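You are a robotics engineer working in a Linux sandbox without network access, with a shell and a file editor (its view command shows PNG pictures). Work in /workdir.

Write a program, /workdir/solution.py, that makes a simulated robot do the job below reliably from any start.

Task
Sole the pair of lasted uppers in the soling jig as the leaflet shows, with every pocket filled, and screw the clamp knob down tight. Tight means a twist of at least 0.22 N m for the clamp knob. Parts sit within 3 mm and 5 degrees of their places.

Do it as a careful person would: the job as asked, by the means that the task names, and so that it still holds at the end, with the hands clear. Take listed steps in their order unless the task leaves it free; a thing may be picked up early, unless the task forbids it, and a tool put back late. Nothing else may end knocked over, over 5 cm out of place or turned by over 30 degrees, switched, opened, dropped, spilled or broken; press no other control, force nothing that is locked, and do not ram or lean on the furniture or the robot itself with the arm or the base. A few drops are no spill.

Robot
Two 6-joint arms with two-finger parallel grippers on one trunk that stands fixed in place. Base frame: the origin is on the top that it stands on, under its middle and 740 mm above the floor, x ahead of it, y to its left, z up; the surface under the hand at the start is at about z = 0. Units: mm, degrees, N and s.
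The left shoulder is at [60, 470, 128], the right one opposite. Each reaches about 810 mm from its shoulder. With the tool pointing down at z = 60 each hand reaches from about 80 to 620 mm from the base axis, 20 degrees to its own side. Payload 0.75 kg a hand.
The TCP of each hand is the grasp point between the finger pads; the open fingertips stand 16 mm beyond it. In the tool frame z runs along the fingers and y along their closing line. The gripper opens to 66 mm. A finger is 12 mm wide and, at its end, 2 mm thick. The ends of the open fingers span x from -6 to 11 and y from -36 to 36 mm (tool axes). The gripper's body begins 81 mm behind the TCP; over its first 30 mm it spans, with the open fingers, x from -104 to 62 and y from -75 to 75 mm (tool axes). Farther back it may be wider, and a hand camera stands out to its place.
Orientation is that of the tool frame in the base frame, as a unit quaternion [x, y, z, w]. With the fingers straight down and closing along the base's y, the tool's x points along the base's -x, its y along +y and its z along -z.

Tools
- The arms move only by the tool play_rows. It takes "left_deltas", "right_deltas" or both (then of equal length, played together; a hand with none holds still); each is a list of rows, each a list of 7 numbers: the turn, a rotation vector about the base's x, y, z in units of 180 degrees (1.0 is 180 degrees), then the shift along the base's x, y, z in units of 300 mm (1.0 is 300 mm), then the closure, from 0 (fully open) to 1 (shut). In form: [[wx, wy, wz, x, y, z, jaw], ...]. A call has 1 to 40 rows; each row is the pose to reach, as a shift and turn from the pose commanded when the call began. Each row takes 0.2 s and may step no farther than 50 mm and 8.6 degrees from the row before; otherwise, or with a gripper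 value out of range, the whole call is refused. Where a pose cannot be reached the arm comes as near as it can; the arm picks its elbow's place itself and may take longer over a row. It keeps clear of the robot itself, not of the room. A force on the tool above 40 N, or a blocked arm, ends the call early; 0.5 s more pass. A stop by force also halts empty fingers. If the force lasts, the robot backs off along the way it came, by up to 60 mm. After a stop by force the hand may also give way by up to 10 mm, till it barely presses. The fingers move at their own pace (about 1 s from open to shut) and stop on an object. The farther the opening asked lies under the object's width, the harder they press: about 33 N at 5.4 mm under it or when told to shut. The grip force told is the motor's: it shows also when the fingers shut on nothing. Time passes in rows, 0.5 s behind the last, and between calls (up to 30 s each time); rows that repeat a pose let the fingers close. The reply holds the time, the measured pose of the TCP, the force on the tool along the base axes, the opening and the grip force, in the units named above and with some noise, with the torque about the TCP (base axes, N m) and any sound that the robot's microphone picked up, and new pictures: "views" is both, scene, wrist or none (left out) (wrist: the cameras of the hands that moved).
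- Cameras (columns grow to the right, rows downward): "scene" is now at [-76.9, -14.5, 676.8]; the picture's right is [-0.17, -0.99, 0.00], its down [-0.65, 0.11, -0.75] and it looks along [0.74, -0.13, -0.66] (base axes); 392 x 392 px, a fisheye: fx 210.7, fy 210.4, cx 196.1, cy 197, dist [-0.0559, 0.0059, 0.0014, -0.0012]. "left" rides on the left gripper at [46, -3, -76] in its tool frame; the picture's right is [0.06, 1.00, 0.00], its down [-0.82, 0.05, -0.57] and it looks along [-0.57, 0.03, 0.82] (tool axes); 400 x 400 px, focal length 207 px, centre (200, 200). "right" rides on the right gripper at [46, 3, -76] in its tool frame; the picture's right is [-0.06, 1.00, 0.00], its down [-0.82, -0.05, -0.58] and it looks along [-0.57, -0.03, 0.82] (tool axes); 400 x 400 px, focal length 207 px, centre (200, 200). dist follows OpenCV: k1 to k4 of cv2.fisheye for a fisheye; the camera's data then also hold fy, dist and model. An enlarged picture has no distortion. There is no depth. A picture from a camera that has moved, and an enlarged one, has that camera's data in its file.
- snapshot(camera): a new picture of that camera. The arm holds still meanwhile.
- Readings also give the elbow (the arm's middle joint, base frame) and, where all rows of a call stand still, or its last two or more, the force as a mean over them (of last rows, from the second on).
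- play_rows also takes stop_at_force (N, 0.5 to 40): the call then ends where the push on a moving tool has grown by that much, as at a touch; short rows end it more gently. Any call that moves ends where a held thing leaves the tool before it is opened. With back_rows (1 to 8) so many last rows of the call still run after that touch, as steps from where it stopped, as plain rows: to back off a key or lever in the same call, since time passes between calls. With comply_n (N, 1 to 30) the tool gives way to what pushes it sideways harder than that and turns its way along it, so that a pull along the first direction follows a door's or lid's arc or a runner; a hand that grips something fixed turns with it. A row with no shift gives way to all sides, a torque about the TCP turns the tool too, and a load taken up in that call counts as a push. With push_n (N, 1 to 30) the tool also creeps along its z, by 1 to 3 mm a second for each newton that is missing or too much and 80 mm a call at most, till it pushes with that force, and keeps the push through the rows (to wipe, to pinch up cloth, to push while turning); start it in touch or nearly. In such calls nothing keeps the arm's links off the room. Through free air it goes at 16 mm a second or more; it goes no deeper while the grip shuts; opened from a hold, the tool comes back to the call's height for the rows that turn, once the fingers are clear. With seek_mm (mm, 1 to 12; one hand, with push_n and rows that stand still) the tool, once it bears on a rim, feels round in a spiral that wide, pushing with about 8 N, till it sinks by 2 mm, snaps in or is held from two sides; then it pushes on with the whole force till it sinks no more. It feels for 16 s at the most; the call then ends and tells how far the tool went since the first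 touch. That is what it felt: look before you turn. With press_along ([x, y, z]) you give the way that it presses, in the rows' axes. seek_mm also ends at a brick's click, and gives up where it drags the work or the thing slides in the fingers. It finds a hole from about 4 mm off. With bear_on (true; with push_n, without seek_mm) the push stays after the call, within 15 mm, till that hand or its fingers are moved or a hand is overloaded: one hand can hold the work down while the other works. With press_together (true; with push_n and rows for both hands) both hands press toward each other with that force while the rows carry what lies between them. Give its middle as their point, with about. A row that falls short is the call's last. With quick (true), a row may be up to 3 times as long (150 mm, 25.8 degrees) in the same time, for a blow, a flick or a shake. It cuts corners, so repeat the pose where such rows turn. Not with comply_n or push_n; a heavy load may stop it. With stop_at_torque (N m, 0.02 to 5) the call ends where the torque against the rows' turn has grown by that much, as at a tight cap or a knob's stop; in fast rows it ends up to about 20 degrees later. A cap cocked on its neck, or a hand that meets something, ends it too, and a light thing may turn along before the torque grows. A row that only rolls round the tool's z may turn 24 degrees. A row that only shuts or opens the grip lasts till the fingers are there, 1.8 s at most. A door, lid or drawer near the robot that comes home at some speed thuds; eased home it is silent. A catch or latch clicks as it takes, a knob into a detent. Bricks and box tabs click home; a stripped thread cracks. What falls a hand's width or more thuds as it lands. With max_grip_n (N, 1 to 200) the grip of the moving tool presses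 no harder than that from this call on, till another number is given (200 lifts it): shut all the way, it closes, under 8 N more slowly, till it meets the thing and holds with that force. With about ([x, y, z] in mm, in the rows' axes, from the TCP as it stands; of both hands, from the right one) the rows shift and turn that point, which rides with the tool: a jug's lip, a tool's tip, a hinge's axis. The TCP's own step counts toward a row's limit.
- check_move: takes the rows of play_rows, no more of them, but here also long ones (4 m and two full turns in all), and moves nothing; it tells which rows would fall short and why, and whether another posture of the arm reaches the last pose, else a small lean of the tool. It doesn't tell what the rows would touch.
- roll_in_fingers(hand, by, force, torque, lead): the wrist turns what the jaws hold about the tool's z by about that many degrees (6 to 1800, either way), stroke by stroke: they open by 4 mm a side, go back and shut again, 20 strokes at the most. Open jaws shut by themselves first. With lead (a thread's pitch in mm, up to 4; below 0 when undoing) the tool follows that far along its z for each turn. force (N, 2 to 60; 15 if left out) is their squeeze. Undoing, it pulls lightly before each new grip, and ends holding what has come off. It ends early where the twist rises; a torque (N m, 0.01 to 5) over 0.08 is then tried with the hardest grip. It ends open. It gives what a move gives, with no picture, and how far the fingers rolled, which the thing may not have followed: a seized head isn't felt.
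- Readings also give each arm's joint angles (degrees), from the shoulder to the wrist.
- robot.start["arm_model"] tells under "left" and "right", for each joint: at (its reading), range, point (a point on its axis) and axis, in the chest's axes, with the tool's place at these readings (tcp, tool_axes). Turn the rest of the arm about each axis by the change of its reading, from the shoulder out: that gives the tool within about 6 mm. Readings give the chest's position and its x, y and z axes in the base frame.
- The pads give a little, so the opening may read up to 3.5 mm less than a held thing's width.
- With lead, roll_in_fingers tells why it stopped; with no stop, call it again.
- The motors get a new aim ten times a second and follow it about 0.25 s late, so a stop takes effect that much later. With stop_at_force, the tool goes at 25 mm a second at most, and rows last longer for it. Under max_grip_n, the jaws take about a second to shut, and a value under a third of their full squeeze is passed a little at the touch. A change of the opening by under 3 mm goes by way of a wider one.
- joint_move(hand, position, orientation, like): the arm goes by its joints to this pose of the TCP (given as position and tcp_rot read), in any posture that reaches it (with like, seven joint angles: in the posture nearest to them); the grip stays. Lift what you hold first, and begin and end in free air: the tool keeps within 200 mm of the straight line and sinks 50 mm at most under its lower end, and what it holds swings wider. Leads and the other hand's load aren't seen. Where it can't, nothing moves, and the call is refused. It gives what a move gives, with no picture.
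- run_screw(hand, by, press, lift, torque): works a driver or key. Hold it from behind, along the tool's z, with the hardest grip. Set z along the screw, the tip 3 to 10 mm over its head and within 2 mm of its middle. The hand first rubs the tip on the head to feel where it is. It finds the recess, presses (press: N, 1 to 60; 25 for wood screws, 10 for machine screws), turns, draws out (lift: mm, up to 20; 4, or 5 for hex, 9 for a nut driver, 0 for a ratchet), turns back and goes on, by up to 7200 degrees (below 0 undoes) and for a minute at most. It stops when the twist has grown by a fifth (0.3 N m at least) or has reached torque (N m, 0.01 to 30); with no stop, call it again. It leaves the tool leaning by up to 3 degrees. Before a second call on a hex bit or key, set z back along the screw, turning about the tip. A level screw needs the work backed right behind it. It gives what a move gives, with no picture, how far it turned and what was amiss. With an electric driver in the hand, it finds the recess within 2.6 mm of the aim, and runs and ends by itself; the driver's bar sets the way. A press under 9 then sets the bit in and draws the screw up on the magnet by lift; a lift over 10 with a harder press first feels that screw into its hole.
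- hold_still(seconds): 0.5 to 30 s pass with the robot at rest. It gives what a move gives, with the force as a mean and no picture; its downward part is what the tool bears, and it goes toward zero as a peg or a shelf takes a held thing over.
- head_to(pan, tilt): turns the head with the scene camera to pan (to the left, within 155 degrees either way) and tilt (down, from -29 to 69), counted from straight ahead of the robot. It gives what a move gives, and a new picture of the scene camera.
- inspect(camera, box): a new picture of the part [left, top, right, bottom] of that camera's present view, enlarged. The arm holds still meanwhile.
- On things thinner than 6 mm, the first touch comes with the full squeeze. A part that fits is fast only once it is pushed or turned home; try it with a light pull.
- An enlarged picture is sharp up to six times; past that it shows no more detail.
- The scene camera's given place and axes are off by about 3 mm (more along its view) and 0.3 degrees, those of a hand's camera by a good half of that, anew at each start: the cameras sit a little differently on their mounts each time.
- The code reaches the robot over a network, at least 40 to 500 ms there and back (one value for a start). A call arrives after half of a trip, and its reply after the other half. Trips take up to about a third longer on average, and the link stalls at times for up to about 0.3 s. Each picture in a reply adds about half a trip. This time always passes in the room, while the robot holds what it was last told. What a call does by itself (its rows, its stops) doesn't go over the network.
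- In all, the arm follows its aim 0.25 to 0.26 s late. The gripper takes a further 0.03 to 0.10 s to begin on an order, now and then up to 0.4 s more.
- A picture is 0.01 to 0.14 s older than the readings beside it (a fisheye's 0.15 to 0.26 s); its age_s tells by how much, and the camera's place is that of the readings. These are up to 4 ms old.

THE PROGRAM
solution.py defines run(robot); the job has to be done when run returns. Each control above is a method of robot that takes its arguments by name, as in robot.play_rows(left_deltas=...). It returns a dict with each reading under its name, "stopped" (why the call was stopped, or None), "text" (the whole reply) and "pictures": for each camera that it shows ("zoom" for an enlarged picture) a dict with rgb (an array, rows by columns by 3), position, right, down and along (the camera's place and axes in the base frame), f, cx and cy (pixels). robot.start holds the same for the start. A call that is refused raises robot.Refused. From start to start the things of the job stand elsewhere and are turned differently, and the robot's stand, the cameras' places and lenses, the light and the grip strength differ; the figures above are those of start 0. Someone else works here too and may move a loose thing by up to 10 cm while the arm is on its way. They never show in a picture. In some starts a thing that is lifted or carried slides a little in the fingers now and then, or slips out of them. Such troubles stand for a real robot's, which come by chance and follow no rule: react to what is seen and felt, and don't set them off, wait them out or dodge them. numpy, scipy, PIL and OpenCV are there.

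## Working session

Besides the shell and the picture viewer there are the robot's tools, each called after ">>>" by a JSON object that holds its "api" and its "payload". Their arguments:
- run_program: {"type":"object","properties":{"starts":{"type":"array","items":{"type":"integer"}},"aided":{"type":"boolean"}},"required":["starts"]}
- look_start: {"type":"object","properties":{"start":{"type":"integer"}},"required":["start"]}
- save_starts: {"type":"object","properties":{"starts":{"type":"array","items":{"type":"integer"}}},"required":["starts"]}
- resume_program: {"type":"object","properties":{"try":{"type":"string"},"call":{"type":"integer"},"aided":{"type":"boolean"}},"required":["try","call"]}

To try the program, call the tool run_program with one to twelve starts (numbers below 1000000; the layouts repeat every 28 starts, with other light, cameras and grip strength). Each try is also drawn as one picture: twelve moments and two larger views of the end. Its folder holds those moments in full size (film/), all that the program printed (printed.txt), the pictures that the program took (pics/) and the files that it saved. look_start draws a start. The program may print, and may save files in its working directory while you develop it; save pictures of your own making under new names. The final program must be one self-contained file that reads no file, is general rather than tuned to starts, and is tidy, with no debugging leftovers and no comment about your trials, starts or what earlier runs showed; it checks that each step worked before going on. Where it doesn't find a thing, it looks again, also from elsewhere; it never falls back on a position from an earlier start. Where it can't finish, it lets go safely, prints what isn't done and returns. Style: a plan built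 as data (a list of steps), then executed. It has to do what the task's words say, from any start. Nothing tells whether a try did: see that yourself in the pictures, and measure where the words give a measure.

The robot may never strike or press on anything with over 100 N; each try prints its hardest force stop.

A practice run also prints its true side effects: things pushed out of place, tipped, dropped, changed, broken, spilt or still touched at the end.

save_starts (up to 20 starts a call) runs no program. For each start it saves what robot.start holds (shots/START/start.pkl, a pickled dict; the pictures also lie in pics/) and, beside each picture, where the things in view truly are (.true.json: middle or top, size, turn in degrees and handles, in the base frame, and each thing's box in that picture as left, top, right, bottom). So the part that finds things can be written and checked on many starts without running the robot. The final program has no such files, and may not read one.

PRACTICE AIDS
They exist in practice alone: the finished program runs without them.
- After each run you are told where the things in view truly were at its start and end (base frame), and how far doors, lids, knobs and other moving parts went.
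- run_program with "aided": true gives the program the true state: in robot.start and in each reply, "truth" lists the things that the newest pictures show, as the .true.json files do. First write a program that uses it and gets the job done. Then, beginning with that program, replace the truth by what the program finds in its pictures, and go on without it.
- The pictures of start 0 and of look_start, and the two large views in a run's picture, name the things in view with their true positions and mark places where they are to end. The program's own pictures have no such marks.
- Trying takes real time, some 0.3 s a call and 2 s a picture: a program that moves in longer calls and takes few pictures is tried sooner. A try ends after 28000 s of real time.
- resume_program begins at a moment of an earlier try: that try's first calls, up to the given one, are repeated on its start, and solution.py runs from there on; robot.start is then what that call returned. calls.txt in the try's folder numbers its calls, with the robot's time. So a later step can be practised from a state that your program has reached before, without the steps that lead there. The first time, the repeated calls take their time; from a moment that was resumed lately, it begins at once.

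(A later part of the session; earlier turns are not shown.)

>>> {"api": "run_program", "payload": {"starts": [65,69,72,84,85,86,87,88,89,90,91,92]}}

```text
start 65: the program ran to its end; ended at 1454 s after 551 calls; force stops 0; side effects: none; picture: runs/045_start65/film.png
truly, at the start (base frame, mm): left outsole middle [441.0, 173.0, 5.0], turned 7.0 degrees; left midsole middle [447.0, 291.0, 11.0], turned 0.0 degrees; lasted left upper middle [480.0, 486.0, 41.0], turned 172.0 degrees; cushion pad middle [585.0, 256.0, 5.0], turned -87.0 degrees; cushion pad middle [250.0, 56.0, 5.0], turned 102.0 degrees; cushion pad middle [241.0, 125.0, 5.0], turned 23.0 degrees; heel light middle [181.0, 334.0, 5.0], turned -146.0 degrees; press cap middle [112.0, 167.0, 9.0], turned -66.0 degrees; right outsole middle [449.0, -197.0, 5.0], turned 3.0 degrees; right midsole middle [486.0, -371.0, 11.0], turned 89.0 degrees; lasted right upper middle [288.0, -469.0, 41.0], turned -57.0 degrees; cushion pad middle [452.0, -259.0, 5.0], turned -180.0 degrees; cushion pad middle [229.0, -270.0, 5.0], turned 179.0 degrees; heel light middle [347.0, -323.0, 5.0], turned -93.0 degrees; press cap middle [295.0, -302.0, 9.0], turned 98.0 degrees; press bar middle [612.0, -370.0, 6.0], turned -105.0 degrees
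truly, at the end (base frame, mm): left outsole middle [412.0, 41.0, 16.0], turned 0.0 degrees; left midsole middle [412.0, 40.0, 27.0], turned 0.0 degrees; lasted left upper middle [411.0, 40.0, 73.0], turned 0.0 degrees; cushion pad middle [357.0, 41.0, 27.0], turned -133.0 degrees; cushion pad middle [451.0, 49.0, 27.0], turned -174.0 degrees; arch shank middle [416.0, 41.0, 27.0], turned 179.0 degrees; press cap middle [366.0, 41.0, 116.0], turned -180.0 degrees; right outsole middle [412.0, -81.0, 16.0], turned 0.0 degrees; right midsole middle [413.0, -80.0, 27.0], turned -1.0 degrees; lasted right upper middle [412.0, -80.0, 73.0], turned -1.0 degrees; press bar middle [369.0, -20.0, 131.0], turned -89.0 degrees; clamp knob middle [369.0, -20.0, 146.0], turned -63.0 degrees
left outsole: the left outsole is not where it should be
END calls 551 t 1453.5 real 2459

start 69: the program ran to its end; ended at 1789 s after 774 calls; force stops 0; side effects: none; picture: runs/045_start69/film.png
truly, at the start (base frame, mm): left outsole middle [441.0, 166.0, 5.0], turned -6.0 degrees; left midsole middle [145.0, 333.0, 11.0], turned -150.0 degrees; lasted left upper middle [610.0, 380.0, 41.0], turned 90.0 degrees; cushion pad middle [237.0, 96.0, 5.0], turned 78.0 degrees; cushion pad middle [323.0, 190.0, 5.0], turned -132.0 degrees; heel light middle [550.0, 381.0, 5.0], turned 66.0 degrees; arch shank middle [374.0, 332.0, 5.0], turned 152.0 degrees; press cap middle [220.0, -59.0, 9.0], turned 5.0 degrees; right outsole middle [629.0, -354.0, 5.0], turned 112.0 degrees; right midsole middle [431.0, -285.0, 11.0], turned 2.0 degrees; lasted right upper middle [490.0, -456.0, 41.0], turned 69.0 degrees; cushion pad middle [219.0, -256.0, 5.0], turned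 -173.0 degrees; cushion pad middle [378.0, -405.0, 5.0], turned -149.0 degrees; cushion pad middle [405.0, -448.0, 5.0], turned 98.0 degrees; press cap middle [272.0, -199.0, 9.0], turned -54.0 degrees; press bar middle [316.0, -343.0, 6.0], turned -92.0 degrees
truly, at the end (base frame, mm): left midsole middle [412.0, 40.0, 27.0], turned 0.0 degrees; lasted left upper middle [411.0, 40.0, 73.0], turned 0.0 degrees; cushion pad middle [357.0, 40.0, 26.0], turned -92.0 degrees; cushion pad middle [452.0, 49.0, 26.0], turned 69.0 degrees; heel light middle [384.0, 41.0, 26.0], turned 0.0 degrees; arch shank middle [416.0, 41.0, 26.0], turned 0.0 degrees; press cap middle [367.0, 41.0, 115.0], turned 0.0 degrees; right outsole middle [412.0, -81.0, 16.0], turned -1.0 degrees; right midsole middle [412.0, -81.0, 27.0], turned -1.0 degrees; lasted right upper middle [412.0, -81.0, 73.0], turned -1.0 degrees; press bar middle [368.0, -20.0, 131.0], turned 91.0 degrees; clamp knob middle [369.0, -20.0, 146.0], turned 102.0 degrees
left outsole: the left outsole is not where it should be
left midsole: the move ended early: the arm fell short
END calls 774 t 1788.9 real 2725

start 72: the program ran to its end; ended at 1469 s after 553 calls; force stops 0; side effects: none; picture: runs/045_start72/film.png
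truly, at the start (base frame, mm): left outsole middle [369.0, 214.0, 5.0], turned -1.0 degrees; left midsole middle [529.0, 328.0, 11.0], turned 87.0 degrees; lasted left upper middle [244.0, 507.0, 41.0], turned -171.0 degrees; cushion pad middle [168.0, 137.0, 5.0], turned -136.0 degrees; cushion pad middle [192.0, 288.0, 5.0], turned -179.0 degrees; heel light middle [257.0, 313.0, 5.0], turned 99.0 degrees; arch shank middle [265.0, 399.0, 5.0], turned 149.0 degrees; press cap middle [237.0, 203.0, 9.0], turned 83.0 degrees; right outsole middle [339.0, -169.0, 5.0], turned -4.0 degrees; right midsole middle [400.0, -293.0, 11.0], turned 16.0 degrees; lasted right upper middle [314.0, -422.0, 41.0], turned 21.0 degrees; cushion pad middle [220.0, -36.0, 5.0], turned 123.0 degrees; heel light middle [168.0, 8.0, 5.0], turned -147.0 degrees; press cap middle [66.0, -217.0, 9.0], turned -94.0 degrees; press bar middle [592.0, -327.0, 6.0], turned 112.0 degrees; clamp knob middle [107.0, 179.0, 9.0], turned 56.0 degrees
truly, at the end (base frame, mm): left outsole middle [363.0, 90.0, 16.0], turned 0.0 degrees; left midsole middle [363.0, 90.0, 27.0], turned 0.0 degrees; lasted left upper middle [363.0, 89.0, 73.0], turned 1.0 degrees; cushion pad middle [308.0, 91.0, 27.0], turned -59.0 degrees; heel light middle [335.0, 90.0, 27.0], turned -180.0 degrees; press cap middle [320.0, 89.0, 116.0], turned 1.0 degrees; right midsole middle [363.0, -30.0, 27.0], turned 0.0 degrees; lasted right upper middle [362.0, -30.0, 73.0], turned 0.0 degrees; press cap middle [319.0, -31.0, 115.0], turned 1.0 degrees; press bar middle [319.0, 30.0, 131.0], turned -90.0 degrees; clamp knob middle [318.0, 30.0, 146.0], turned 126.0 degrees; left cavity frame middle [388.0, -789.0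, 14.0], turned -90.0 degrees
right arch shank: the arch shank has swung in the fingers
END calls 553 t 1468.5 real 2475

start 84: the program ran to its end; ended at 1436 s after 541 calls; force stops 0; side effects: none; picture: runs/045_start84/film.png
truly, at the start (base frame, mm): left outsole middle [169.0, 303.0, 5.0], turned -84.0 degrees; left midsole middle [506.0, 463.0, 11.0], turned 35.0 degrees; lasted left upper middle [311.0, 294.0, 41.0], turned 77.0 degrees; cushion pad middle [191.0, -60.0, 5.0], turned -138.0 degrees; cushion pad middle [321.0, 474.0, 5.0], turned -79.0 degrees; heel light middle [445.0, 204.0, 5.0], turned 13.0 degrees; arch shank middle [293.0, 429.0, 5.0], turned 92.0 degrees; press cap middle [174.0, 69.0, 9.0], turned -106.0 degrees; right outsole middle [348.0, -154.0, 5.0], turned 8.0 degrees; right midsole middle [380.0, -260.0, 11.0], turned 15.0 degrees; lasted right upper middle [318.0, -397.0, 41.0], turned -4.0 degrees; cushion pad middle [232.0, -40.0, 5.0], turned -153.0 degrees; cushion pad middle [249.0, -297.0, 5.0], turned 46.0 degrees; heel light middle [233.0, -208.0, 5.0], turned 122.0 degrees; press cap middle [125.0, -168.0, 9.0], turned 60.0 degrees; press bar middle [575.0, -226.0, 6.0], turned -160.0 degrees
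truly, at the end (base frame, mm): left outsole middle [363.0, 90.0, 16.0], turned 0.0 degrees; left midsole middle [363.0, 90.0, 27.0], turned 0.0 degrees; lasted left upper middle [363.0, 90.0, 73.0], turned 1.0 degrees; cushion pad middle [309.0, 91.0, 27.0], turned 0.0 degrees; heel light middle [335.0, 91.0, 27.0], turned 0.0 degrees; arch shank middle [368.0, 91.0, 27.0], turned 0.0 degrees; press cap middle [319.0, 89.0, 116.0], turned -179.0 degrees; right outsole middle [363.0, -30.0, 16.0], turned 0.0 degrees; right midsole middle [363.0, -30.0, 27.0], turned 0.0 degrees; lasted right upper middle [362.0, -30.0, 73.0], turned 0.0 degrees; press cap middle [318.0, -32.0, 115.0], turned -179.0 degrees; press bar middle [319.0, 30.0, 131.0], turned -90.0 degrees; clamp knob middle [318.0, 30.0, 146.0], turned 135.0 degrees; left cavity frame middle [388.0, -789.0, 14.0], turned -90.0 degrees
right midsole: the right midsole is not where it should be
END calls 541 t 1436.0 real 2565

start 85: the program ran to its end; ended at 1928 s after 634 calls; force stops 0; side effects: none; picture: runs/045_start85/film.png
truly, at the start (base frame, mm): left outsole middle [437.0, 174.0, 5.0], turned 0.0 degrees; left midsole middle [450.0, 266.0, 11.0], turned 6.0 degrees; lasted left upper middle [526.0, 411.0, 41.0], turned -76.0 degrees; cushion pad middle [509.0, 118.0, 5.0], turned 97.0 degrees; heel light middle [198.0, 309.0, 5.0], turned -7.0 degrees; arch shank middle [327.0, 321.0, 5.0], turned 180.0 degrees; press cap middle [162.0, 135.0, 9.0], turned 4.0 degrees; right outsole middle [375.0, -211.0, 5.0], turned -16.0 degrees; right midsole middle [455.0, -340.0, 11.0], turned -9.0 degrees; lasted right upper middle [383.0, -440.0, 41.0], turned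 10.0 degrees; cushion pad middle [298.0, -349.0, 5.0], turned -120.0 degrees; cushion pad middle [327.0, -309.0, 5.0], turned -79.0 degrees; heel light middle [150.0, -381.0, 5.0], turned 67.0 degrees; press cap middle [296.0, 255.0, 9.0], turned -125.0 degrees; press bar middle [560.0, -498.0, 6.0], turned -175.0 degrees; clamp knob middle [250.0, 22.0, 9.0], turned -79.0 degrees
truly, at the end (base frame, mm): left outsole middle [412.0, 40.0, 16.0], turned 0.0 degrees; left midsole middle [412.0, 40.0, 27.0], turned 0.0 degrees; lasted left upper middle [412.0, 40.0, 73.0], turned 0.0 degrees; press cap middle [369.0, -80.0, 115.0], turned -179.0 degrees; right midsole middle [413.0, -80.0, 27.0], turned 0.0 degrees; lasted right upper middle [413.0, -79.0, 73.0], turned 0.0 degrees; press cap middle [369.0, 41.0, 116.0], turned 179.0 degrees; press bar middle [369.0, -20.0, 131.0], turned -90.0 degrees; clamp knob middle [369.0, -20.0, 146.0], turned -153.0 degrees
right arch shank: the arch shank is not where it should be
right arch shank: no grip fitted the arch shank where it lay
left inner pad: the fingers did not close on the cushion pad
END calls 634 t 1927.7 real 2866

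start 86: the program ran to its end; ended at 1539 s after 579 calls; force stops 0; side effects: none; picture: runs/045_start86/film.png
truly, at the start (base frame, mm): left outsole middle [357.0, 174.0, 5.0], turned -10.0 degrees; left midsole middle [524.0, 284.0, 11.0], turned -8.0 degrees; lasted left upper middle [535.0, 418.0, 41.0], turned 123.0 degrees; cushion pad middle [183.0, 222.0, 5.0], turned -51.0 degrees; cushion pad middle [392.0, 409.0, 5.0], turned 59.0 degrees; heel light middle [196.0, 339.0, 5.0], turned -18.0 degrees; arch shank middle [317.0, 310.0, 5.0], turned 154.0 degrees; press cap middle [133.0, 100.0, 9.0], turned 84.0 degrees; right outsole middle [437.0, -202.0, 5.0], turned 7.0 degrees; right midsole middle [620.0, -347.0, 11.0], turned -136.0 degrees; lasted right upper middle [448.0, -308.0, 41.0], turned -173.0 degrees; cushion pad middle [280.0, 24.0, 5.0], turned 161.0 degrees; cushion pad middle [246.0, -315.0, 5.0], turned -111.0 degrees; arch shank middle [311.0, -249.0, 5.0], turned -56.0 degrees; press cap middle [213.0, 115.0, 9.0], turned 135.0 degrees; press bar middle [436.0, -511.0, 6.0], turned -11.0 degrees
truly, at the end (base frame, mm): left midsole middle [413.0, 40.0, 27.0], turned 1.0 degrees; lasted left upper middle [413.0, 39.0, 73.0], turned 0.0 degrees; press cap middle [369.0, -81.0, 115.0], turned 1.0 degrees; right outsole middle [413.0, -81.0, 16.0], turned 0.0 degrees; right midsole middle [413.0, -80.0, 27.0], turned 0.0 degrees; lasted right upper middle [413.0, -80.0, 73.0], turned 0.0 degrees; press cap middle [369.0, 40.0, 116.0], turned 1.0 degrees; press bar middle [369.0, -20.0, 131.0], turned -90.0 degrees; clamp knob middle [368.0, -20.0, 146.0], turned -57.0 degrees
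left inner pad: the cushion pad is not where it should be
right outer pad: the move ended early: the arm fell short
END calls 579 t 1539.2 real 2576

start 87: the program ran to its end; ended at 1588 s after 550 calls; force stops 0; side effects: none; picture: runs/045_start87/film.png
truly, at the start (base frame, mm): left outsole middle [418.0, 160.0, 5.0], turned 174.0 degrees; left midsole middle [552.0, 296.0, 11.0], turned 150.0 degrees; lasted left upper middle [437.0, 443.0, 41.0], turned -11.0 degrees; cushion pad middle [185.0, 79.0, 5.0], turned 48.0 degrees; heel light middle [275.0, 129.0, 5.0], turned 158.0 degrees; arch shank middle [252.0, 13.0, 5.0], turned -132.0 degrees; press cap middle [329.0, 248.0, 9.0], turned -133.0 degrees; right outsole middle [361.0, -235.0, 5.0], turned 22.0 degrees; right midsole middle [505.0, -372.0, 11.0], turned 2.0 degrees; lasted right upper middle [89.0, -291.0, 41.0], turned 177.0 degrees; cushion pad middle [491.0, -218.0, 5.0], turned -96.0 degrees; cushion pad middle [187.0, -129.0, 5.0], turned 74.0 degrees; cushion pad middle [605.0, -446.0, 5.0], turned 29.0 degrees; press cap middle [371.0, -411.0, 9.0], turned -28.0 degrees; press bar middle [662.0, -330.0, 6.0], turned -89.0 degrees; clamp knob middle [205.0, 192.0, 9.0], turned -98.0 degrees
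truly, at the end (base frame, mm): left outsole middle [412.0, 41.0, 16.0], turned 0.0 degrees; left midsole middle [413.0, 40.0, 27.0], turned 0.0 degrees; lasted left upper middle [412.0, 40.0, 73.0], turned 0.0 degrees; cushion pad middle [359.0, 41.0, 27.0], turned -174.0 degrees; heel light middle [384.0, 41.0, 27.0], turned 0.0 degrees; press cap middle [368.0, 42.0, 116.0], turned 180.0 degrees; right outsole middle [413.0, -80.0, 16.0], turned 0.0 degrees; right midsole middle [413.0, -80.0, 27.0], turned 0.0 degrees; lasted right upper middle [413.0, -80.0, 73.0], turned 0.0 degrees; press cap middle [370.0, -81.0, 115.0], turned -179.0 degrees; press bar middle [369.0, -20.0, 131.0], turned -90.0 degrees; clamp knob middle [369.0, -20.0, 146.0], turned -143.0 degrees
END calls 550 t 1588.2 real 2679

start 88: the program ran to its end; ended at 1628 s after 601 calls; force stops 0; side effects: none; picture: runs/045_start88/film.png
truly, at the start (base frame, mm): left outsole middle [305.0, 215.0, 5.0], turned 3.0 degrees; left midsole middle [518.0, 320.0, 11.0], turned 7.0 degrees; lasted left upper middle [441.0, 485.0, 41.0], turned 55.0 degrees; cushion pad middle [271.0, 333.0, 5.0], turned 1.0 degrees; cushion pad middle [206.0, 151.0, 5.0], turned 17.0 degrees; arch shank middle [260.0, 398.0, 5.0], turned 26.0 degrees; press cap middle [192.0, -54.0, 9.0], turned 90.0 degrees; right outsole middle [345.0, -178.0, 5.0], turned 0.0 degrees; right midsole middle [361.0, -289.0, 11.0], turned 5.0 degrees; lasted right upper middle [315.0, -445.0, 41.0], turned -66.0 degrees; cushion pad middle [194.0, 1.0, 5.0], turned -75.0 degrees; cushion pad middle [348.0, -115.0, 5.0], turned 154.0 degrees; heel light middle [114.0, -6.0, 5.0], turned -151.0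 degrees; arch shank middle [549.0, -294.0, 5.0], turned 36.0 degrees; press cap middle [215.0, -140.0, 9.0], turned -149.0 degrees; press bar middle [609.0, -279.0, 6.0], turned 89.0 degrees
truly, at the end (base frame, mm): left outsole middle [362.0, 90.0, 16.0], turned 0.0 degrees; left midsole middle [362.0, 90.0, 27.0], turned 0.0 degrees; lasted left upper middle [362.0, 89.0, 73.0], turned 0.0 degrees; press cap middle [318.0, 90.0, 115.0], turned -179.0 degrees; right midsole middle [363.0, -30.0, 27.0], turned 0.0 degrees; lasted right upper middle [363.0, -30.0, 73.0], turned 0.0 degrees; press cap middle [320.0, -30.0, 116.0], turned 1.0 degrees; press bar middle [318.0, 30.0, 130.0], turned 91.0 degrees; clamp knob middle [319.0, 30.0, 145.0], turned -67.0 degrees; left cavity frame middle [388.0, -789.0, 14.0], turned -90.0 degrees
right outsole: the right outsole is not where it should be
clamp knob: the clamp knob is not where it should be
tightening: the clamp knob is not where it should be
tightening: the clamp knob is not where it should be
END calls 601 t 1628.0 real 2759

start 89: the program ran to its end; ended at 1525 s after 592 calls; force stops 1, the hardest at 50 N; side effects: none; picture: runs/045_start89/film.png
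truly, at the start (base frame, mm): left outsole middle [433.0, 188.0, 5.0], turned 2.0 degrees; left midsole middle [448.0, 334.0, 11.0], turned -3.0 degrees; lasted left upper middle [502.0, 467.0, 41.0], turned 148.0 degrees; cushion pad middle [273.0, -79.0, 5.0], turned 105.0 degrees; cushion pad middle [296.0, 247.0, 5.0], turned 27.0 degrees; cushion pad middle [321.0, 157.0, 5.0], turned -59.0 degrees; heel light middle [266.0, 137.0, 5.0], turned 117.0 degrees; arch shank middle [352.0, 399.0, 5.0], turned 174.0 degrees; press cap middle [267.0, 345.0, 9.0], turned 155.0 degrees; right outsole middle [412.0, -211.0, 5.0], turned -179.0 degrees; right midsole middle [574.0, -318.0, 11.0], turned 17.0 degrees; lasted right upper middle [423.0, -505.0, 41.0], turned -45.0 degrees; cushion pad middle [250.0, -137.0, 5.0], turned 81.0 degrees; cushion pad middle [224.0, -242.0, 5.0], turned -35.0 degrees; heel light middle [179.0, -344.0, 5.0], turned 28.0 degrees; press cap middle [155.0, -60.0, 9.0], turned -33.0 degrees
truly, at the end (base frame, mm): left midsole middle [413.0, 40.0, 27.0], turned 0.0 degrees; lasted left upper middle [413.0, 40.0, 73.0], turned 0.0 degrees; press cap middle [370.0, 41.0, 116.0], turned -1.0 degrees; right outsole middle [413.0, -81.0, 16.0], turned 0.0 degrees; right midsole middle [413.0, -80.0, 27.0], turned -1.0 degrees; lasted right upper middle [413.0, -80.0, 73.0], turned 0.0 degrees; press cap middle [370.0, -80.0, 115.0], turned -179.0 degrees; press bar middle [369.0, -20.0, 131.0], turned -90.0 degrees; clamp knob middle [368.0, -20.0, 146.0], turned -75.0 degrees
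left inner pad: the cushion pad does not go into its place
left inner pad: the move ended early: stopped in row 1 (left hand): the force on the tool passed its limit at 50 N (the readings are from after the stop); the commanded pose is now the measured one
END calls 592 t 1524.7 real 2562

start 90: the program ran to its end; ended at 1363 s after 520 calls; force stops 0; side effects: none; picture: runs/045_start90/film.png
truly, at the start (base frame, mm): left outsole middle [442.0, 165.0, 5.0], turned 6.0 degrees; left midsole middle [569.0, 321.0, 11.0], turned -75.0 degrees; lasted left upper middle [279.0, 453.0, 41.0], turned 140.0 degrees; cushion pad middle [477.0, 242.0, 5.0], turned 165.0 degrees; cushion pad middle [250.0, -2.0, 5.0], turned -168.0 degrees; heel light middle [364.0, 275.0, 5.0], turned -159.0 degrees; arch shank middle [423.0, 484.0, 5.0], turned -24.0 degrees; press cap middle [231.0, 272.0, 9.0], turned 103.0 degrees; right outsole middle [431.0, -220.0, 5.0], turned -6.0 degrees; right midsole middle [444.0, -309.0, 11.0], turned -1.0 degrees; lasted right upper middle [482.0, -509.0, 41.0], turned 35.0 degrees; cushion pad middle [348.0, -400.0, 5.0], turned 130.0 degrees; heel light middle [230.0, -456.0, 5.0], turned -170.0 degrees; arch shank middle [169.0, -336.0, 5.0], turned -163.0 degrees; press cap middle [296.0, -303.0, 9.0], turned -65.0 degrees; press bar middle [621.0, -310.0, 6.0], turned -15.0 degrees
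truly, at the end (base frame, mm): left outsole middle [413.0, 41.0, 16.0], turned 0.0 degrees; left midsole middle [412.0, 41.0, 27.0], turned 1.0 degrees; lasted left upper middle [412.0, 40.0, 73.0], turned 1.0 degrees; cushion pad middle [358.0, 41.0, 26.0], turned 156.0 degrees; cushion pad middle [452.0, 50.0, 26.0], turned 117.0 degrees; heel light middle [384.0, 42.0, 26.0], turned 1.0 degrees; arch shank middle [417.0, 42.0, 26.0], turned 1.0 degrees; press cap middle [368.0, 41.0, 115.0], turned 1.0 degrees; right outsole middle [412.0, -80.0, 16.0], turned 0.0 degrees; right midsole middle [413.0, -80.0, 27.0], turned 0.0 degrees; lasted right upper middle [412.0, -79.0, 73.0], turned 0.0 degrees; press cap middle [369.0, -80.0, 116.0], turned 2.0 degrees; press bar middle [368.0, -20.0, 131.0], turned 90.0 degrees; clamp knob middle [368.0, -20.0, 145.0], turned 106.0 degrees
END calls 520 t 1363.2 real 2344

start 91: the program ran to its end; ended at 1426 s after 549 calls; force stops 0; side effects: none; picture: runs/045_start91/film.png
truly, at the start (base frame, mm): left outsole middle [328.0, 239.0, 5.0], turned 172.0 degrees; left midsole middle [397.0, 326.0, 11.0], turned 0.0 degrees; lasted left upper middle [497.0, 429.0, 41.0], turned 18.0 degrees; cushion pad middle [210.0, 105.0, 5.0], turned 90.0 degrees; cushion pad middle [285.0, 346.0, 5.0], turned 100.0 degrees; cushion pad middle [203.0, -27.0, 5.0], turned -102.0 degrees; heel light middle [335.0, 522.0, 5.0], turned 79.0 degrees; arch shank middle [131.0, 188.0, 5.0], turned -92.0 degrees; press cap middle [148.0, 302.0, 9.0], turned -154.0 degrees; right outsole middle [367.0, -194.0, 5.0], turned -2.0 degrees; right midsole middle [390.0, -280.0, 11.0], turned -2.0 degrees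; lasted right upper middle [204.0, -416.0, 41.0], turned 159.0 degrees; cushion pad middle [258.0, -258.0, 5.0], turned 48.0 degrees; cushion pad middle [325.0, -120.0, 5.0], turned -119.0 degrees; heel light middle [365.0, -385.0, 5.0], turned -163.0 degrees; press cap middle [221.0, -172.0, 9.0], turned -164.0 degrees
truly, at the end (base frame, mm): left outsole middle [362.0, 91.0, 16.0], turned 0.0 degrees; left midsole middle [362.0, 90.0, 27.0], turned 0.0 degrees; lasted left upper middle [361.0, 90.0, 73.0], turned 0.0 degrees; cushion pad middle [308.0, 91.0, 26.0], turned -135.0 degrees; heel light middle [333.0, 91.0, 26.0], turned -180.0 degrees; press cap middle [317.0, 91.0, 115.0], turned 0.0 degrees; right outsole middle [362.0, -30.0, 16.0], turned 0.0 degrees; right midsole middle [362.0, -30.0, 27.0], turned 0.0 degrees; lasted right upper middle [362.0, -30.0, 73.0], turned 0.0 degrees; press cap middle [318.0, -30.0, 116.0], turned 0.0 degrees; press bar middle [318.0, 30.0, 130.0], turned 90.0 degrees; clamp knob middle [318.0, 30.0, 145.0], turned 108.0 degrees; left cavity frame middle [388.0, -789.0, 14.0], turned -90.0 degrees
END calls 549 t 1425.5 real 2529

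start 92: the program ran to its end; ended at 1355 s after 526 calls; force stops 0; side effects: none; picture: runs/045_start92/film.png
truly, at the start (base frame, mm): left outsole middle [427.0, 170.0, 5.0], turned 1.0 degrees; left midsole middle [550.0, 259.0, 11.0], turned -2.0 degrees; lasted left upper middle [478.0, 364.0, 41.0], turned -11.0 degrees; cushion pad middle [218.0, 266.0, 5.0], turned 71.0 degrees; cushion pad middle [294.0, 477.0, 5.0], turned 60.0 degrees; heel light middle [398.0, 445.0, 5.0], turned -96.0 degrees; arch shank middle [134.0, 279.0, 5.0], turned -172.0 degrees; press cap middle [156.0, 83.0, 9.0], turned -51.0 degrees; right outsole middle [432.0, -242.0, 5.0], turned -5.0 degrees; right midsole middle [511.0, -452.0, 11.0], turned -90.0 degrees; lasted right upper middle [274.0, -463.0, 41.0], turned -66.0 degrees; cushion pad middle [207.0, -261.0, 5.0], turned 78.0 degrees; cushion pad middle [283.0, -194.0, 5.0], turned 123.0 degrees; heel light middle [378.0, -442.0, 5.0], turned -148.0 degrees; press cap middle [262.0, 115.0, 9.0], turned 176.0 degrees; press bar middle [617.0, -332.0, 6.0], turned -72.0 degrees
truly, at the end (base frame, mm): left outsole middle [412.0, 40.0, 16.0], turned 0.0 degrees; left midsole middle [412.0, 40.0, 27.0], turned 0.0 degrees; lasted left upper middle [412.0, 39.0, 73.0], turned 0.0 degrees; cushion pad middle [357.0, 41.0, 27.0], turned 157.0 degrees; heel light middle [384.0, 41.0, 27.0], turned 0.0 degrees; press cap middle [368.0, -80.0, 115.0], turned -179.0 degrees; right outsole middle [412.0, -81.0, 16.0], turned 0.0 degrees; right midsole middle [412.0, -80.0, 27.0], turned 0.0 degrees; lasted right upper middle [412.0, -80.0, 73.0], turned 0.0 degrees; press cap middle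 [368.0, 40.0, 116.0], turned 180.0 degrees; press bar middle [369.0, -20.0, 131.0], turned -90.0 degrees; clamp knob middle [368.0, -20.0, 146.0], turned 80.0 degrees
END calls 526 t 1354.7 real 2349
```

```bash
cd /workdir; cat S.py | head -40; echo; grep -n -A45 "== left inner pad" runs/045_start89/out.txt | cut -c1-230 | head -120
```

```text
import sys,glob,re
# S.py run: one line per step
for f in sorted(glob.glob(f'/workdir/runs/{sys.argv[1]}*/out.txt')):
    print(f.split('/')[-2]); cur=''; last=0
    for l in open(f):
        l=l.rstrip()
        if l.startswith('=='):
            if cur and (len(sys.argv)<3 or re.search(sys.argv[2],cur)): print(cur)
            cur=re.sub(r' call (\d+) t .*',r' c\1',l[3:]).replace('left','L').replace('right','R')
        elif 'choice' in l: cur+=' '+re.sub(r'.*\] (.)\w+ cost (\S+) w (\d+) lean (\d+)',r'\1 \2 w\3 l\4',l)
        elif l.startswith('   miss'): cur+=' |'+re.sub(r'\s+',' ',l[8:l.index('proud')+10])
        elif l.startswith('   rests'): cur+=' R'+re.sub(r'\s+',' ',l[9:])
        elif l.startswith('   touch'): cur+=' T'+l.split()[1]
        elif l.startswith('  L'): m=re.match(r'  L(\d+)',l); last=m.group(1)
        elif not l.startswith(('   astray','   bar','  wrench','  gap','   tw','   stroke','  STOP','   stop','  found: missing [] raised []')): cur+=f' !!L{last} '+l[-90:]
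    print(cur)

178:== left inner pad call 232 t 489
179-  choice cushion pad 12 [274. -82.] left cost 4.9 w 18 lean 12 
180-  L97 hion pad 12:0.94/36 sur 3.6 arm [-1.   0.6  0.1] own [ 0.5  0.4  0.  -0.  -0.   0.3]
181-  L98 hion pad 12:0.92/52 sur 2.7 arm [-0.1  0.2 -0.5] own [ 0.2 -0.1 -0.   0.   0.   1.3]
182-  gap 0.0 -> 17.2 32.9N z 18.6 F [-0.98  3.51  3.1 ]
183-  L99 hion pad 12:0.48/64 t midsole 2:0.85/248 sur 3.9 arm [-0.5  0.3  0.9] own [-1.1  0.4 -1.7  0.   0.  -0. ]
184-  L100 hion pad 12:0.48/64 t midsole 2:0.85/248 sur 3.9 arm [-0.5  0.3  0.9] own [-1.1  0.4 -1.6  0.   0.  -0. ]
185-  L101 hion pad 12:0.48/64 t midsole 2:0.85/248 sur 3.9 arm [-0.5  0.3  0.9] own [-1.1  0.4 -1.6  0.   0.  -0. ]
186-   astray [ 0.1 -1.4 -0. ]
187-  L102 hion pad 12:0.51/64 t midsole 2:0.78/226 sur 5.5 arm [ 0.3 -1.  -0.1] own [-0.  -0.1 -0.1  0.  -0.  -0. ]
188-  L103 hion pad 12:0.50/64 t midsole 2:0.78/226 sur 5.4 arm [ 0.3 -1.  -0.1] own [ 0.  -0.1 -0.1  0.  -0.  -0. ]
189-  L104 hion pad 12:0.50/64 t midsole 2:0.78/226 sur 5.4 arm [ 0.3 -1.  -0.1] own [ 0.  -0.1 -0.1  0.  -0.  -0. ]
190-  L105 hion pad 12:0.53/64 t midsole 2:0.75/224 sur 5.4 arm [-0.3  0.9 -0.1] own [ 0.1  0.  -0.5  0.   0.  -0. ]
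191-  L106 hion pad 12:0.53/64 t midsole 2:0.75/224 sur 5.4 arm [-0.3  0.9 -0.1] own [ 0.1  0.  -0.5  0.   0.  -0. ]
192-  L107 hion pad 12:0.53/64 t midsole 2:0.75/224 sur 5.4 arm [-0.3  0.9 -0.1] own [ 0.1  0.  -0.5  0.   0.  -0. ]
193-   miss [-0.9 -0.1 10.4 -0.1  0.4 -0.1] proud 1.3 stop 9.1 [ 5.1 -4.5  5.9] like 0.79
194-  L108 hion pad 12:0.54/64 t midsole 2:0.81/221 sur 2.7 arm [-0.1  0.3 -0.1] own [ 0.6  0.  -0.6  0.   0.  -0. ]
195-  L109 hion pad 12:0.53/64 t midsole 2:0.81/221 sur 2.7 arm [-0.1  0.3 -0.1] own [ 0.6 -0.  -0.5  0.   0.   0. ]
196-  L110 hion pad 12:0.53/64 t midsole 2:0.81/221 sur 2.7 arm [-0.1  0.3 -0.1] own [ 0.6 -0.  -0.5  0.   0.   0. ]
197-  L111 hion pad 12:0.44/64 t midsole 2:0.75/241 sur 1.9 arm [-0.1 -0.1 -0.2] own [-0.1  0.   0.1  0.  -0.   0. ]
198-  L112 hion pad 12:0.44/64 t midsole 2:0.75/241 sur 1.9 arm [-0.1 -0.1 -0.2] own [-0.1  0.   0.1  0.  -0.   0. ]
199-  L113 hion pad 12:0.44/64 t midsole 2:0.75/241 sur 1.9 arm [-0.1 -0.1 -0.2] own [-0.1  0.   0.1  0.  -0.   0. ]
200-   miss [ 2.5 -2.5 11.8 -0.1 -0.  -0. ] proud 1.5 stop 10.3 [10.6 -9.4 -1.1] like 0.69
201-  L114 hion pad 12:0.51/64 t midsole 2:0.83/231 sur 2.5 arm [-0.2  0.1  0.3] own [ 0.1  0.  -0.1  0.  -0.  -0. ]
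202-  L115 hion pad 12:0.51/64 t midsole 2:0.83/231 sur 2.5 arm [-0.2  0.1  0.3] own [ 0.1  0.  -0.1 -0.  -0.  -0. ]
203-  L116 hion pad 12:0.51/64 t midsole 2:0.83/231 sur 2.5 arm [-0.2  0.1  0.3] own [ 0.1  0.  -0.1 -0.  -0.  -0. ]
204-  L117 hion pad 12:0.50/64 t midsole 2:0.74/244 sur 2.9 arm [ 0.4 -0.1 -0.1] own [-0.1  0.1  0.   0.   0.   0. ]
205-  L118 hion pad 12:0.50/64 t midsole 2:0.74/244 sur 2.9 arm [ 0.4 -0.1 -0.1] own [-0.1  0.1 -0.   0.   0.   0. ]
206-  L119 hion pad 12:0.50/64 t midsole 2:0.74/244 sur 2.9 arm [ 0.4 -0.1 -0.1] own [-0.1  0.1 -0.   0.   0.   0. ]
207-   miss [ 0.5  0.1 12.7  0.   0.3 -0.2] proud 2.3 stop 10.4 [ 8.9 -8.  -0.7] like 0.94
208-  L120 hion pad 12:0.46/64 t midsole 2:0.82/233 sur 3.6 arm [-0.4  0.2  0.3] own [ 0.2  0.1 -0.1 -0.  -0.   0. ]
209-  L121 hion pad 12:0.47/64 t midsole 2:0.82/233 sur 3.6 arm [-0.4  0.2  0.3] own [ 0.2  0.1 -0.1 -0.   0.  -0. ]
210-  L122 hion pad 12:0.47/64 t midsole 2:0.82/233 sur 3.6 arm [-0.4  0.2  0.3] own [ 0.2  0.1 -0.1 -0.   0.  -0. ]
211-  L123 hion pad 12:0.52/64 t midsole 2:0.75/253 sur 2.4 arm [ 0.2 -0.1 -0.3] own [ 0.1 -0.  -0.1 -0.   0.  -0. ]
212-  L124 hion pad 12:0.52/64 t midsole 2:0.75/253 sur 2.4 arm [ 0.2 -0.1 -0.3] own [ 0.1 -0.  -0.1 -0.   0.  -0. ]
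213-  L125 hion pad 12:0.52/64 t midsole 2:0.75/253 sur 2.4 arm [ 0.2 -0.1 -0.3] own [ 0.1 -0.  -0.1 -0.   0.  -0. ]
214-   miss [ 1.9  0.7 12.9 -0.1 -0.2 -0.2] proud 2.4 stop 10.5 [-1.2  1.6 -1.4] like 0.89
215-  L126 hion pad 12:0.49/64 t midsole 2:0.75/239 sur 2.8 arm [-0.  -0.3 -0.1] own [-0.3  0.1  0.1  0.   0.   0. ]
216-  L127 hion pad 12:0.48/64 t midsole 2:0.76/240 sur 2.8 arm [-0.  -0.3 -0.1] own [-0.3  0.  -0.   0.  -0.   0. ]
217-  L128 hion pad 12:0.48/64 t midsole 2:0.76/240 sur 2.8 arm [-0.  -0.3 -0.1] own [-0.3  0.  -0.   0.  -0.   0. ]
218-  L129 hion pad 12:0.55/64 t midsole 2:0.70/242 sur 3.3 arm [-0.1  0.2 -0.1] own [ 0.  -0.  -0.1 -0.   0.   0. ]
219-  L130 hion pad 12:0.55/64 t midsole 2:0.70/242 sur 3.3 arm [-0.1  0.2 -0.1] own [ 0.  -0.  -0.1 -0.   0.   0. ]
220-  L131 hion pad 12:0.55/64 t midsole 2:0.70/242 sur 3.3 arm [-0.1  0.2 -0.1] own [ 0.  -0.  -0.1 -0.   0.   0. ]
221-   miss [ 0.   0.4 13.3  0.2 -0.1 -0. ] proud 2.8 stop 10.5 [-1.   1.9 -3.2] like 0.91
222-  L132 hion pad 12:0.53/64 t midsole 2:0.86/222 sur 2.3 arm [-0.1  0.2 -0. ] own [ 0.5 -0.3 -0.3  0.   0.   0. ]
223-  L133 hion pad 12:0.53/66 t midsole 2:0.86/222 sur 2.4 arm [-0.1  0.2 -0. ] own [ 0.6 -0.2 -0.4  0.   0.   0. ]
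--
248:== left inner pad call 295 t 614
249-  L150 t midsole 2:0.92/291 sur 3.8 arm [-0.2 -1.1  0.2] own [-0. -0.  0.  0.  0.  0.]
250-   sunk? 0.03
251-  choice cushion pad 10 [218. 242.] left cost 4.3 w 18 lean 6 
252-  L151 hion pad 10:0.90/38 sur 2.8 arm [-0.4  0.7  0.7] own [-0.8  0.1  0.  -0.   0.   0.3]
253-  L152 hion pad 10:0.80/56 sur 5.2 arm [ 0.4  0.6 -0.9] own [-0.2  0.1 -0.  -0.  -0.  -2.1]
254-  gap 0.0 -> 16.3 32.9N z 20.9 F [ 0.78 -0.81  6.02]
255-  L153 hion pad 10:0.69/62 t midsole 2:0.90/250 sur 2.9 arm [-0.5 -0.7  0.3] own [-1.7 -0.1 -0.6  0.  -0.  -0. ]
256-  L154 hion pad 10:0.69/62 t midsole 2:0.90/250 sur 2.9 arm [-0.5 -0.7  0.3] own [-1.7 -0.  -0.6  0.  -0.  -0. ]
257-  L155 hion pad 10:0.69/62 t midsole 2:0.90/250 sur 2.9 arm [-0.5 -0.7  0.3] own [-1.7 -0.  -0.6  0.  -0.  -0. ]
258-   astray [-0.2 -1.9 -0. ]
259-  L156 hion pad 10:0.48/62 t midsole 2:0.81/233 sur 2.7 arm [-0.  -0.1 -0.5] own [-0.   0.1  0.4 -0.  -0.  -0. ]
260-  L157 hion pad 10:0.48/62 t midsole 2:0.81/233 sur 2.7 arm [-0.  -0.1 -0.5] own [-0.1  0.1  0.4 -0.  -0.  -0. ]
261-  L158 hion pad 10:0.48/62 t midsole 2:0.81/233 sur 2.7 arm [-0.  -0.1 -0.5] own [-0.1  0.1  0.4 -0.  -0.  -0. ]
262-  L159 hion pad 10:0.57/62 t midsole 2:0.68/222 sur 5.8 arm [0.  1.  0.1] own [ 0.1 -0.  -0.3  0.  -0.   0. ]
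263-  L160 hion pad 10:0.57/62 t midsole 2:0.68/222 sur 5.9 arm [0.  1.  0.1] own [ 0.1 -0.  -0.3  0.  -0.   0. ]
264-  L161 hion pad 10:0.57/62 t midsole 2:0.68/222 sur 5.9 arm [0.  1.  0.1] own [ 0.1 -0.  -0.3  0.  -0.   0. ]
265-   miss [-0.1 -0.8  7.7 -0.4  0.1  0. ] proud 2.0 stop 5.7 [ 6.6 -5.9 -1.4] like 0.65
266-  L162 hion pad 10:0.49/62 t midsole 2:0.77/225 sur 4.8 arm [ 0.1 -0.7  0.1] own [-0.  -0.1  0.1 -0.   0.   0. ]
267-  L163 hion pad 10:0.52/62 t midsole 2:0.77/226 sur 4.8 arm [ 0.1 -0.7  0.1] own [ 0.  -0.1  0.1  0.   0.   0. ]
268-  L164 hion pad 10:0.52/62 t midsole 2:0.77/226 sur 4.8 arm [ 0.1 -0.7  0.1] own [ 0.  -0.1  0.1  0.   0.   0. ]
269-  L165 hion pad 10:0.69/40 t midsole 2:0.67/232 sur 5.0 arm [-0.1  0.9 -0. ] own [-0.   0.1 -0.   0.   0.  -0. ]
270-  L166 hion pad 10:0.69/40 t midsole 2:0.67/232 sur 5.0 arm [-0.1  0.9 -0. ] own [-0.   0.1 -0.   0.   0.  -0. ]
271-  L167 hion pad 10:0.69/40 t midsole 2:0.67/232 sur 5.0 arm [-0.1  0.9 -0. ] own [-0.   0.1 -0.   0.   0.  -0. ]
272-   miss [ 0.5 -0.2  7.3 -0.   0.4  0.2] proud 1.4 stop 5.9 [  9.8 -12.2  -0.4] like 0.58
273-  gap 22.7 -> 22.5 0.0N z 50.3 F [-8.38  8.47 -1.9 ]
274-  gap 1.0 -> 0.2 23.5N z 63.4 F [-17.23  17.2   -3.12]
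275-   touch 0.6 [-6.4  6.7 -5.5]
276-== right heel pad call 320 t 681
277-  choice cushion pad 8 [ 392. -348.] right cost 4.2 w 18 lean 6 
278-  L168 shion pad 8:0.94/38 sur 0.5 arm [-0. -0.  0.] own [-1.   0.9  0.  -0.   0.   2. ]
279-  L169 shion pad 8:0.84/54 sur 0.7 arm [ 0.  -0.  -0.3] own [ 0.   0.3 -0.  -0.  -0.  -1.1]
280-  gap 0.0 -> 16.5 32.6N z 22.2 F [1.51 0.17 5.18]
281-  L170 shion pad 8:0.65/60 t midsole 3:0.76/303 sur 2.4 arm [0.3 0.1 0.2] own [-0.7  0.  -0.7 -0.  -0.   0. ]
282-  L171 shion pad 8:0.65/60 t midsole 3:0.76/303 sur 2.4 arm [0.3 0.1 0.2] own [-0.7  0.  -0.7 -0.  -0.   0. ]
283-  L172 shion pad 8:0.65/60 t midsole 3:0.76/303 sur 2.4 arm [0.3 0.1 0.2] own [-0.7  0.  -0.7 -0.  -0.   0. ]
284-   astray [-1.  1.  0.]
285-  L173 shion pad 8:0.55/60 t midsole 3:0.71/271 sur 2.5 arm [-0.1 -0.3 -0.3] own [ 0.  -0.2 -0.2 -0.  -0.   0. ]
286-  L174 shion pad 8:0.55/60 t midsole 3:0.71/271 sur 2.5 arm [-0.1 -0.3 -0.3] own [ 0.  -0.2 -0.2 -0.  -0.   0. ]
287-  L175 shion pad 8:0.55/60 t midsole 3:0.71/271 sur 2.5 arm [-0.1 -0.3 -0.3] own [ 0.  -0.2 -0.2 -0.  -0.   0. ]
288-  L176 shion pad 8:0.72/36 t midsole 3:0.66/235 sur 4.7 arm [-0.1 -0.2  0.6] own [-0.  -0.1 -0.1 -0.   0.  -0. ]
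289-  L177 shion pad 8:0.72/36 t midsole 3:0.66/235 sur 4.7 arm [-0.1 -0.2  0.6] own [-0.  -0.1 -0.1 -0.   0.  -0. ]
290-  L178 shion pad 8:0.72/36 t midsole 3:0.66/235 sur 4.7 arm [-0.1 -0.2  0.6] own [-0.  -0.1 -0.1 -0.   0.  -0. ]
291-   miss [-0.5  0.2  4.9  0.1  0.1 -0.2] proud -0.4 stop 5.3 [2.7 2.  9.5] like 0.84
292-  gap 22.7 -> 22.4 0.5N z 48.6 F [-0.87 -1.53  6.74]
293-  gap 1.0 -> 0.0 23.8N z 61.9 F [ 1.91  1.91 -5.58]
```

```bash
cd /workdir; grep -n -B12 -A12 "arm fell short" runs/045_start69/out.txt | cut -c1-330; echo ------; grep -n -B12 -A12 "arm fell short" runs/045_start86/out.txt | cut -c1-330
```

```text
44-   astray [0. 0. 0.]
45-  L27 t outsole 1:0.90/459 jig:0.95/88 sur 1.4 arm [-0.   0.  -0.2] own [ 0.   0.  -0.   0.2 -0.  -0. ]
46-  L28 t outsole 1:0.89/459 jig:0.92/133 sur 1.1 arm [-0.   0.  -0.1] own [ 0. -0. -0.  0. -0.  0.]
47-   miss [-0.3 -0.5  0.4  0.6 -0.   0. ] proud 0.7 stop 5.9 [-4.  -3.3  7.5] like 
48-  gap 61.1 -> 61.0 0.1N z 29.9 F [ 5.04  5.38 11.14]
49-  L29 t outsole 1:0.74/332 sur 5.2 arm [-0.9  1.9  1.2] own [-0.4 -0.4  0.2 -0.5  0.1 -0. ]
50-   rests [-0.4 -0.4  0.2 -0.5  0.1 -0. ] 0.5
51-== left midsole call 85 t 220
52-  choice left midsole 2 [140. 329.] left cost 4.9 w 58 lean 20 RELAY
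53-  L30 t midsole 2:0.94/324 sur 0.6 arm [-0.2  0.1  0.1] own [ 1.8 -0.3 -0.   0.   0.  -0. ]
54-  L31 t midsole 2:0.79/409 sur 2.2 arm [-0.1 -0.1 -0.9] own [ 0.6  0.  -0.1  0.   0.  -0.1]
55-  SHORT ["left hand out of reach, approached as far as the arm can: row 4 (row 4: the arm would meet the robot's body; short by 5.0 mm and 0.0 degrees)"]
56:left midsole: the move ended early: the arm fell short
57-  found: missing [] raised []
58-== left midsole call 193 t 283
59-  L32 t midsole 2:0.92/316 sur 0.6 arm [-0.  0.  0.] own [ 0.3 -0.4  1.   2.8  0.2 -0.1]
60-  L33 t midsole 2:0.94/307 sur 4.2 arm [-1.2 -0.4 -0. ] own [ 0.5  0.1 -0.1 -2.5 -0.  -0. ]
61-  L34 t midsole 2:0.89/318 sur 4.5 arm [ 0.1 -0.9  0.3] own [-1.3 -0.  -0.2  0.5 -0.   0. ]
62-  examined left midsole 2 [139.3 330.6   0. ] -150 tilt 0.0 [1.   1.   0.1  0.05 0.05 1.  ]
63-  choice left midsole 2 [140. 330.] left cost 6.6 w 56 lean 8 RELAY
64-  L35 t midsole 2:0.93/344 sur 1.3 arm [-0.1 -0.1  0.6] own [-1.   1.4  0.  -0.   0.   0. ]
65-  L36 t midsole 2:0.80/432 sur 0.9 arm [ 0.  -0.1 -0.2] own [-0.3  0.3 -0.  -0.   0.   0.1]
66-  gap 0.0 -> 54.9 25.2N z 31.7 F [-0.27 -0.2   7.97]
67-  gap 64.9 -> 65.1 0.1N z 28.0 F [ 0.81 -1.74  7.26]
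68-  choice left midsole 2 [215. 180.] left cost 3.1 w 56 lean 0 
------
203-  L106 hion pad 13:0.63/34 t midsole 3:0.40/195 sur 1.3 arm [ 0.1 -0.1  0.1] own [ 0.  0. -0. -0. -0.  0.]
204-  L107 hion pad 13:0.63/34 t midsole 3:0.40/195 sur 1.3 arm [ 0.1 -0.1  0.1] own [ 0.  0. -0. -0. -0.  0.]
205-  L108 hion pad 13:0.63/34 t midsole 3:0.40/195 sur 1.3 arm [ 0.1 -0.1  0.1] own [ 0.  0. -0. -0. -0.  0.]
206-   miss [ 1.4 -0.2  4.4  0.1 -0.1  0.1] proud -1.1 stop 5.4 [0.6 1.4 5.8] like 0.56
207-  gap 22.7 -> 22.5 0.8N z 49.4 F [-0.02  0.62  6.59]
208-  gap 1.0 -> 0.2 26.0N z 64.0 F [ 2.31  3.41 -5.24]
209-   touch -1.9 [-3.5 -4.5  4.6]
210-== right outer pad call 300 t 636
211-  choice cushion pad 12 [ 180. -420.] right cost 5.5 w 18 lean 12 
212-  L109 hion pad 12:0.83/40 sur 0.6 arm [0.  0.  0.4] own [-0.3  0.1  0.  -0.   0.   0.4]
213-  L110 hion pad 12:0.91/54 sur 0.5 arm [ 0.  -0.  -0.3] own [ 0.1 -0.  -0.   0.  -0.  -0.5]
214-  SHORT ["right hand out of reach, approached as far as the arm can: row 1 (row 1: the arm would meet the robot's body; short by 3.0 mm and 0.0 degrees)"]
215:right outer pad: the move ended early: the arm fell short
216-  found: missing [] raised []
217-== right outer pad call 319 t 651
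218-  L111 t midsole 3:0.72/434 sur 3.9 arm [-0.2 -0.   0.4] own [ 0.1 -0.1 -0.  -0.  -0.   0.2]
219-   sunk? 0.05
220-  examined cushion pad 12 [ 179.6 -420.1    0. ] 1 tilt 0.0 [1.   1.   0.1  0.05 0.05 1.  ]
221-  choice cushion pad 11 [283.  26.] right cost 4.7 w 18 lean 0 
222-  L112 hion pad 11:0.85/38 sur 2.1 arm [-0.7  0.  -0. ] own [-0.3 -0.   0.  -0.  -0.  -1.5]
223-  L113 hion pad 11:0.86/54 sur 1.3 arm [-0.2  0.2  0.1] own [ 0.3  0.1 -0.  -0.   0.  -3.2]
224-  gap 0.0 -> 16.3 32.7N z 23.1 F [-0.29 -1.49  3.12]
225-  L114 hion pad 11:0.73/60 t midsole 3:0.75/420 sur 2.3 arm [-0.2 -0.1  0.3] own [-1.4  0.2  0.7 -0.  -0.   0. ]
226-   astray [-0.3  1.3  0. ]
227-  L115 hion pad 11:0.68/60 t midsole 3:0.74/413 sur 2.1 arm [ 0.2 -0.1 -0.2] own [-0.1  0.   0.2 -0.   0.   0. ]
```

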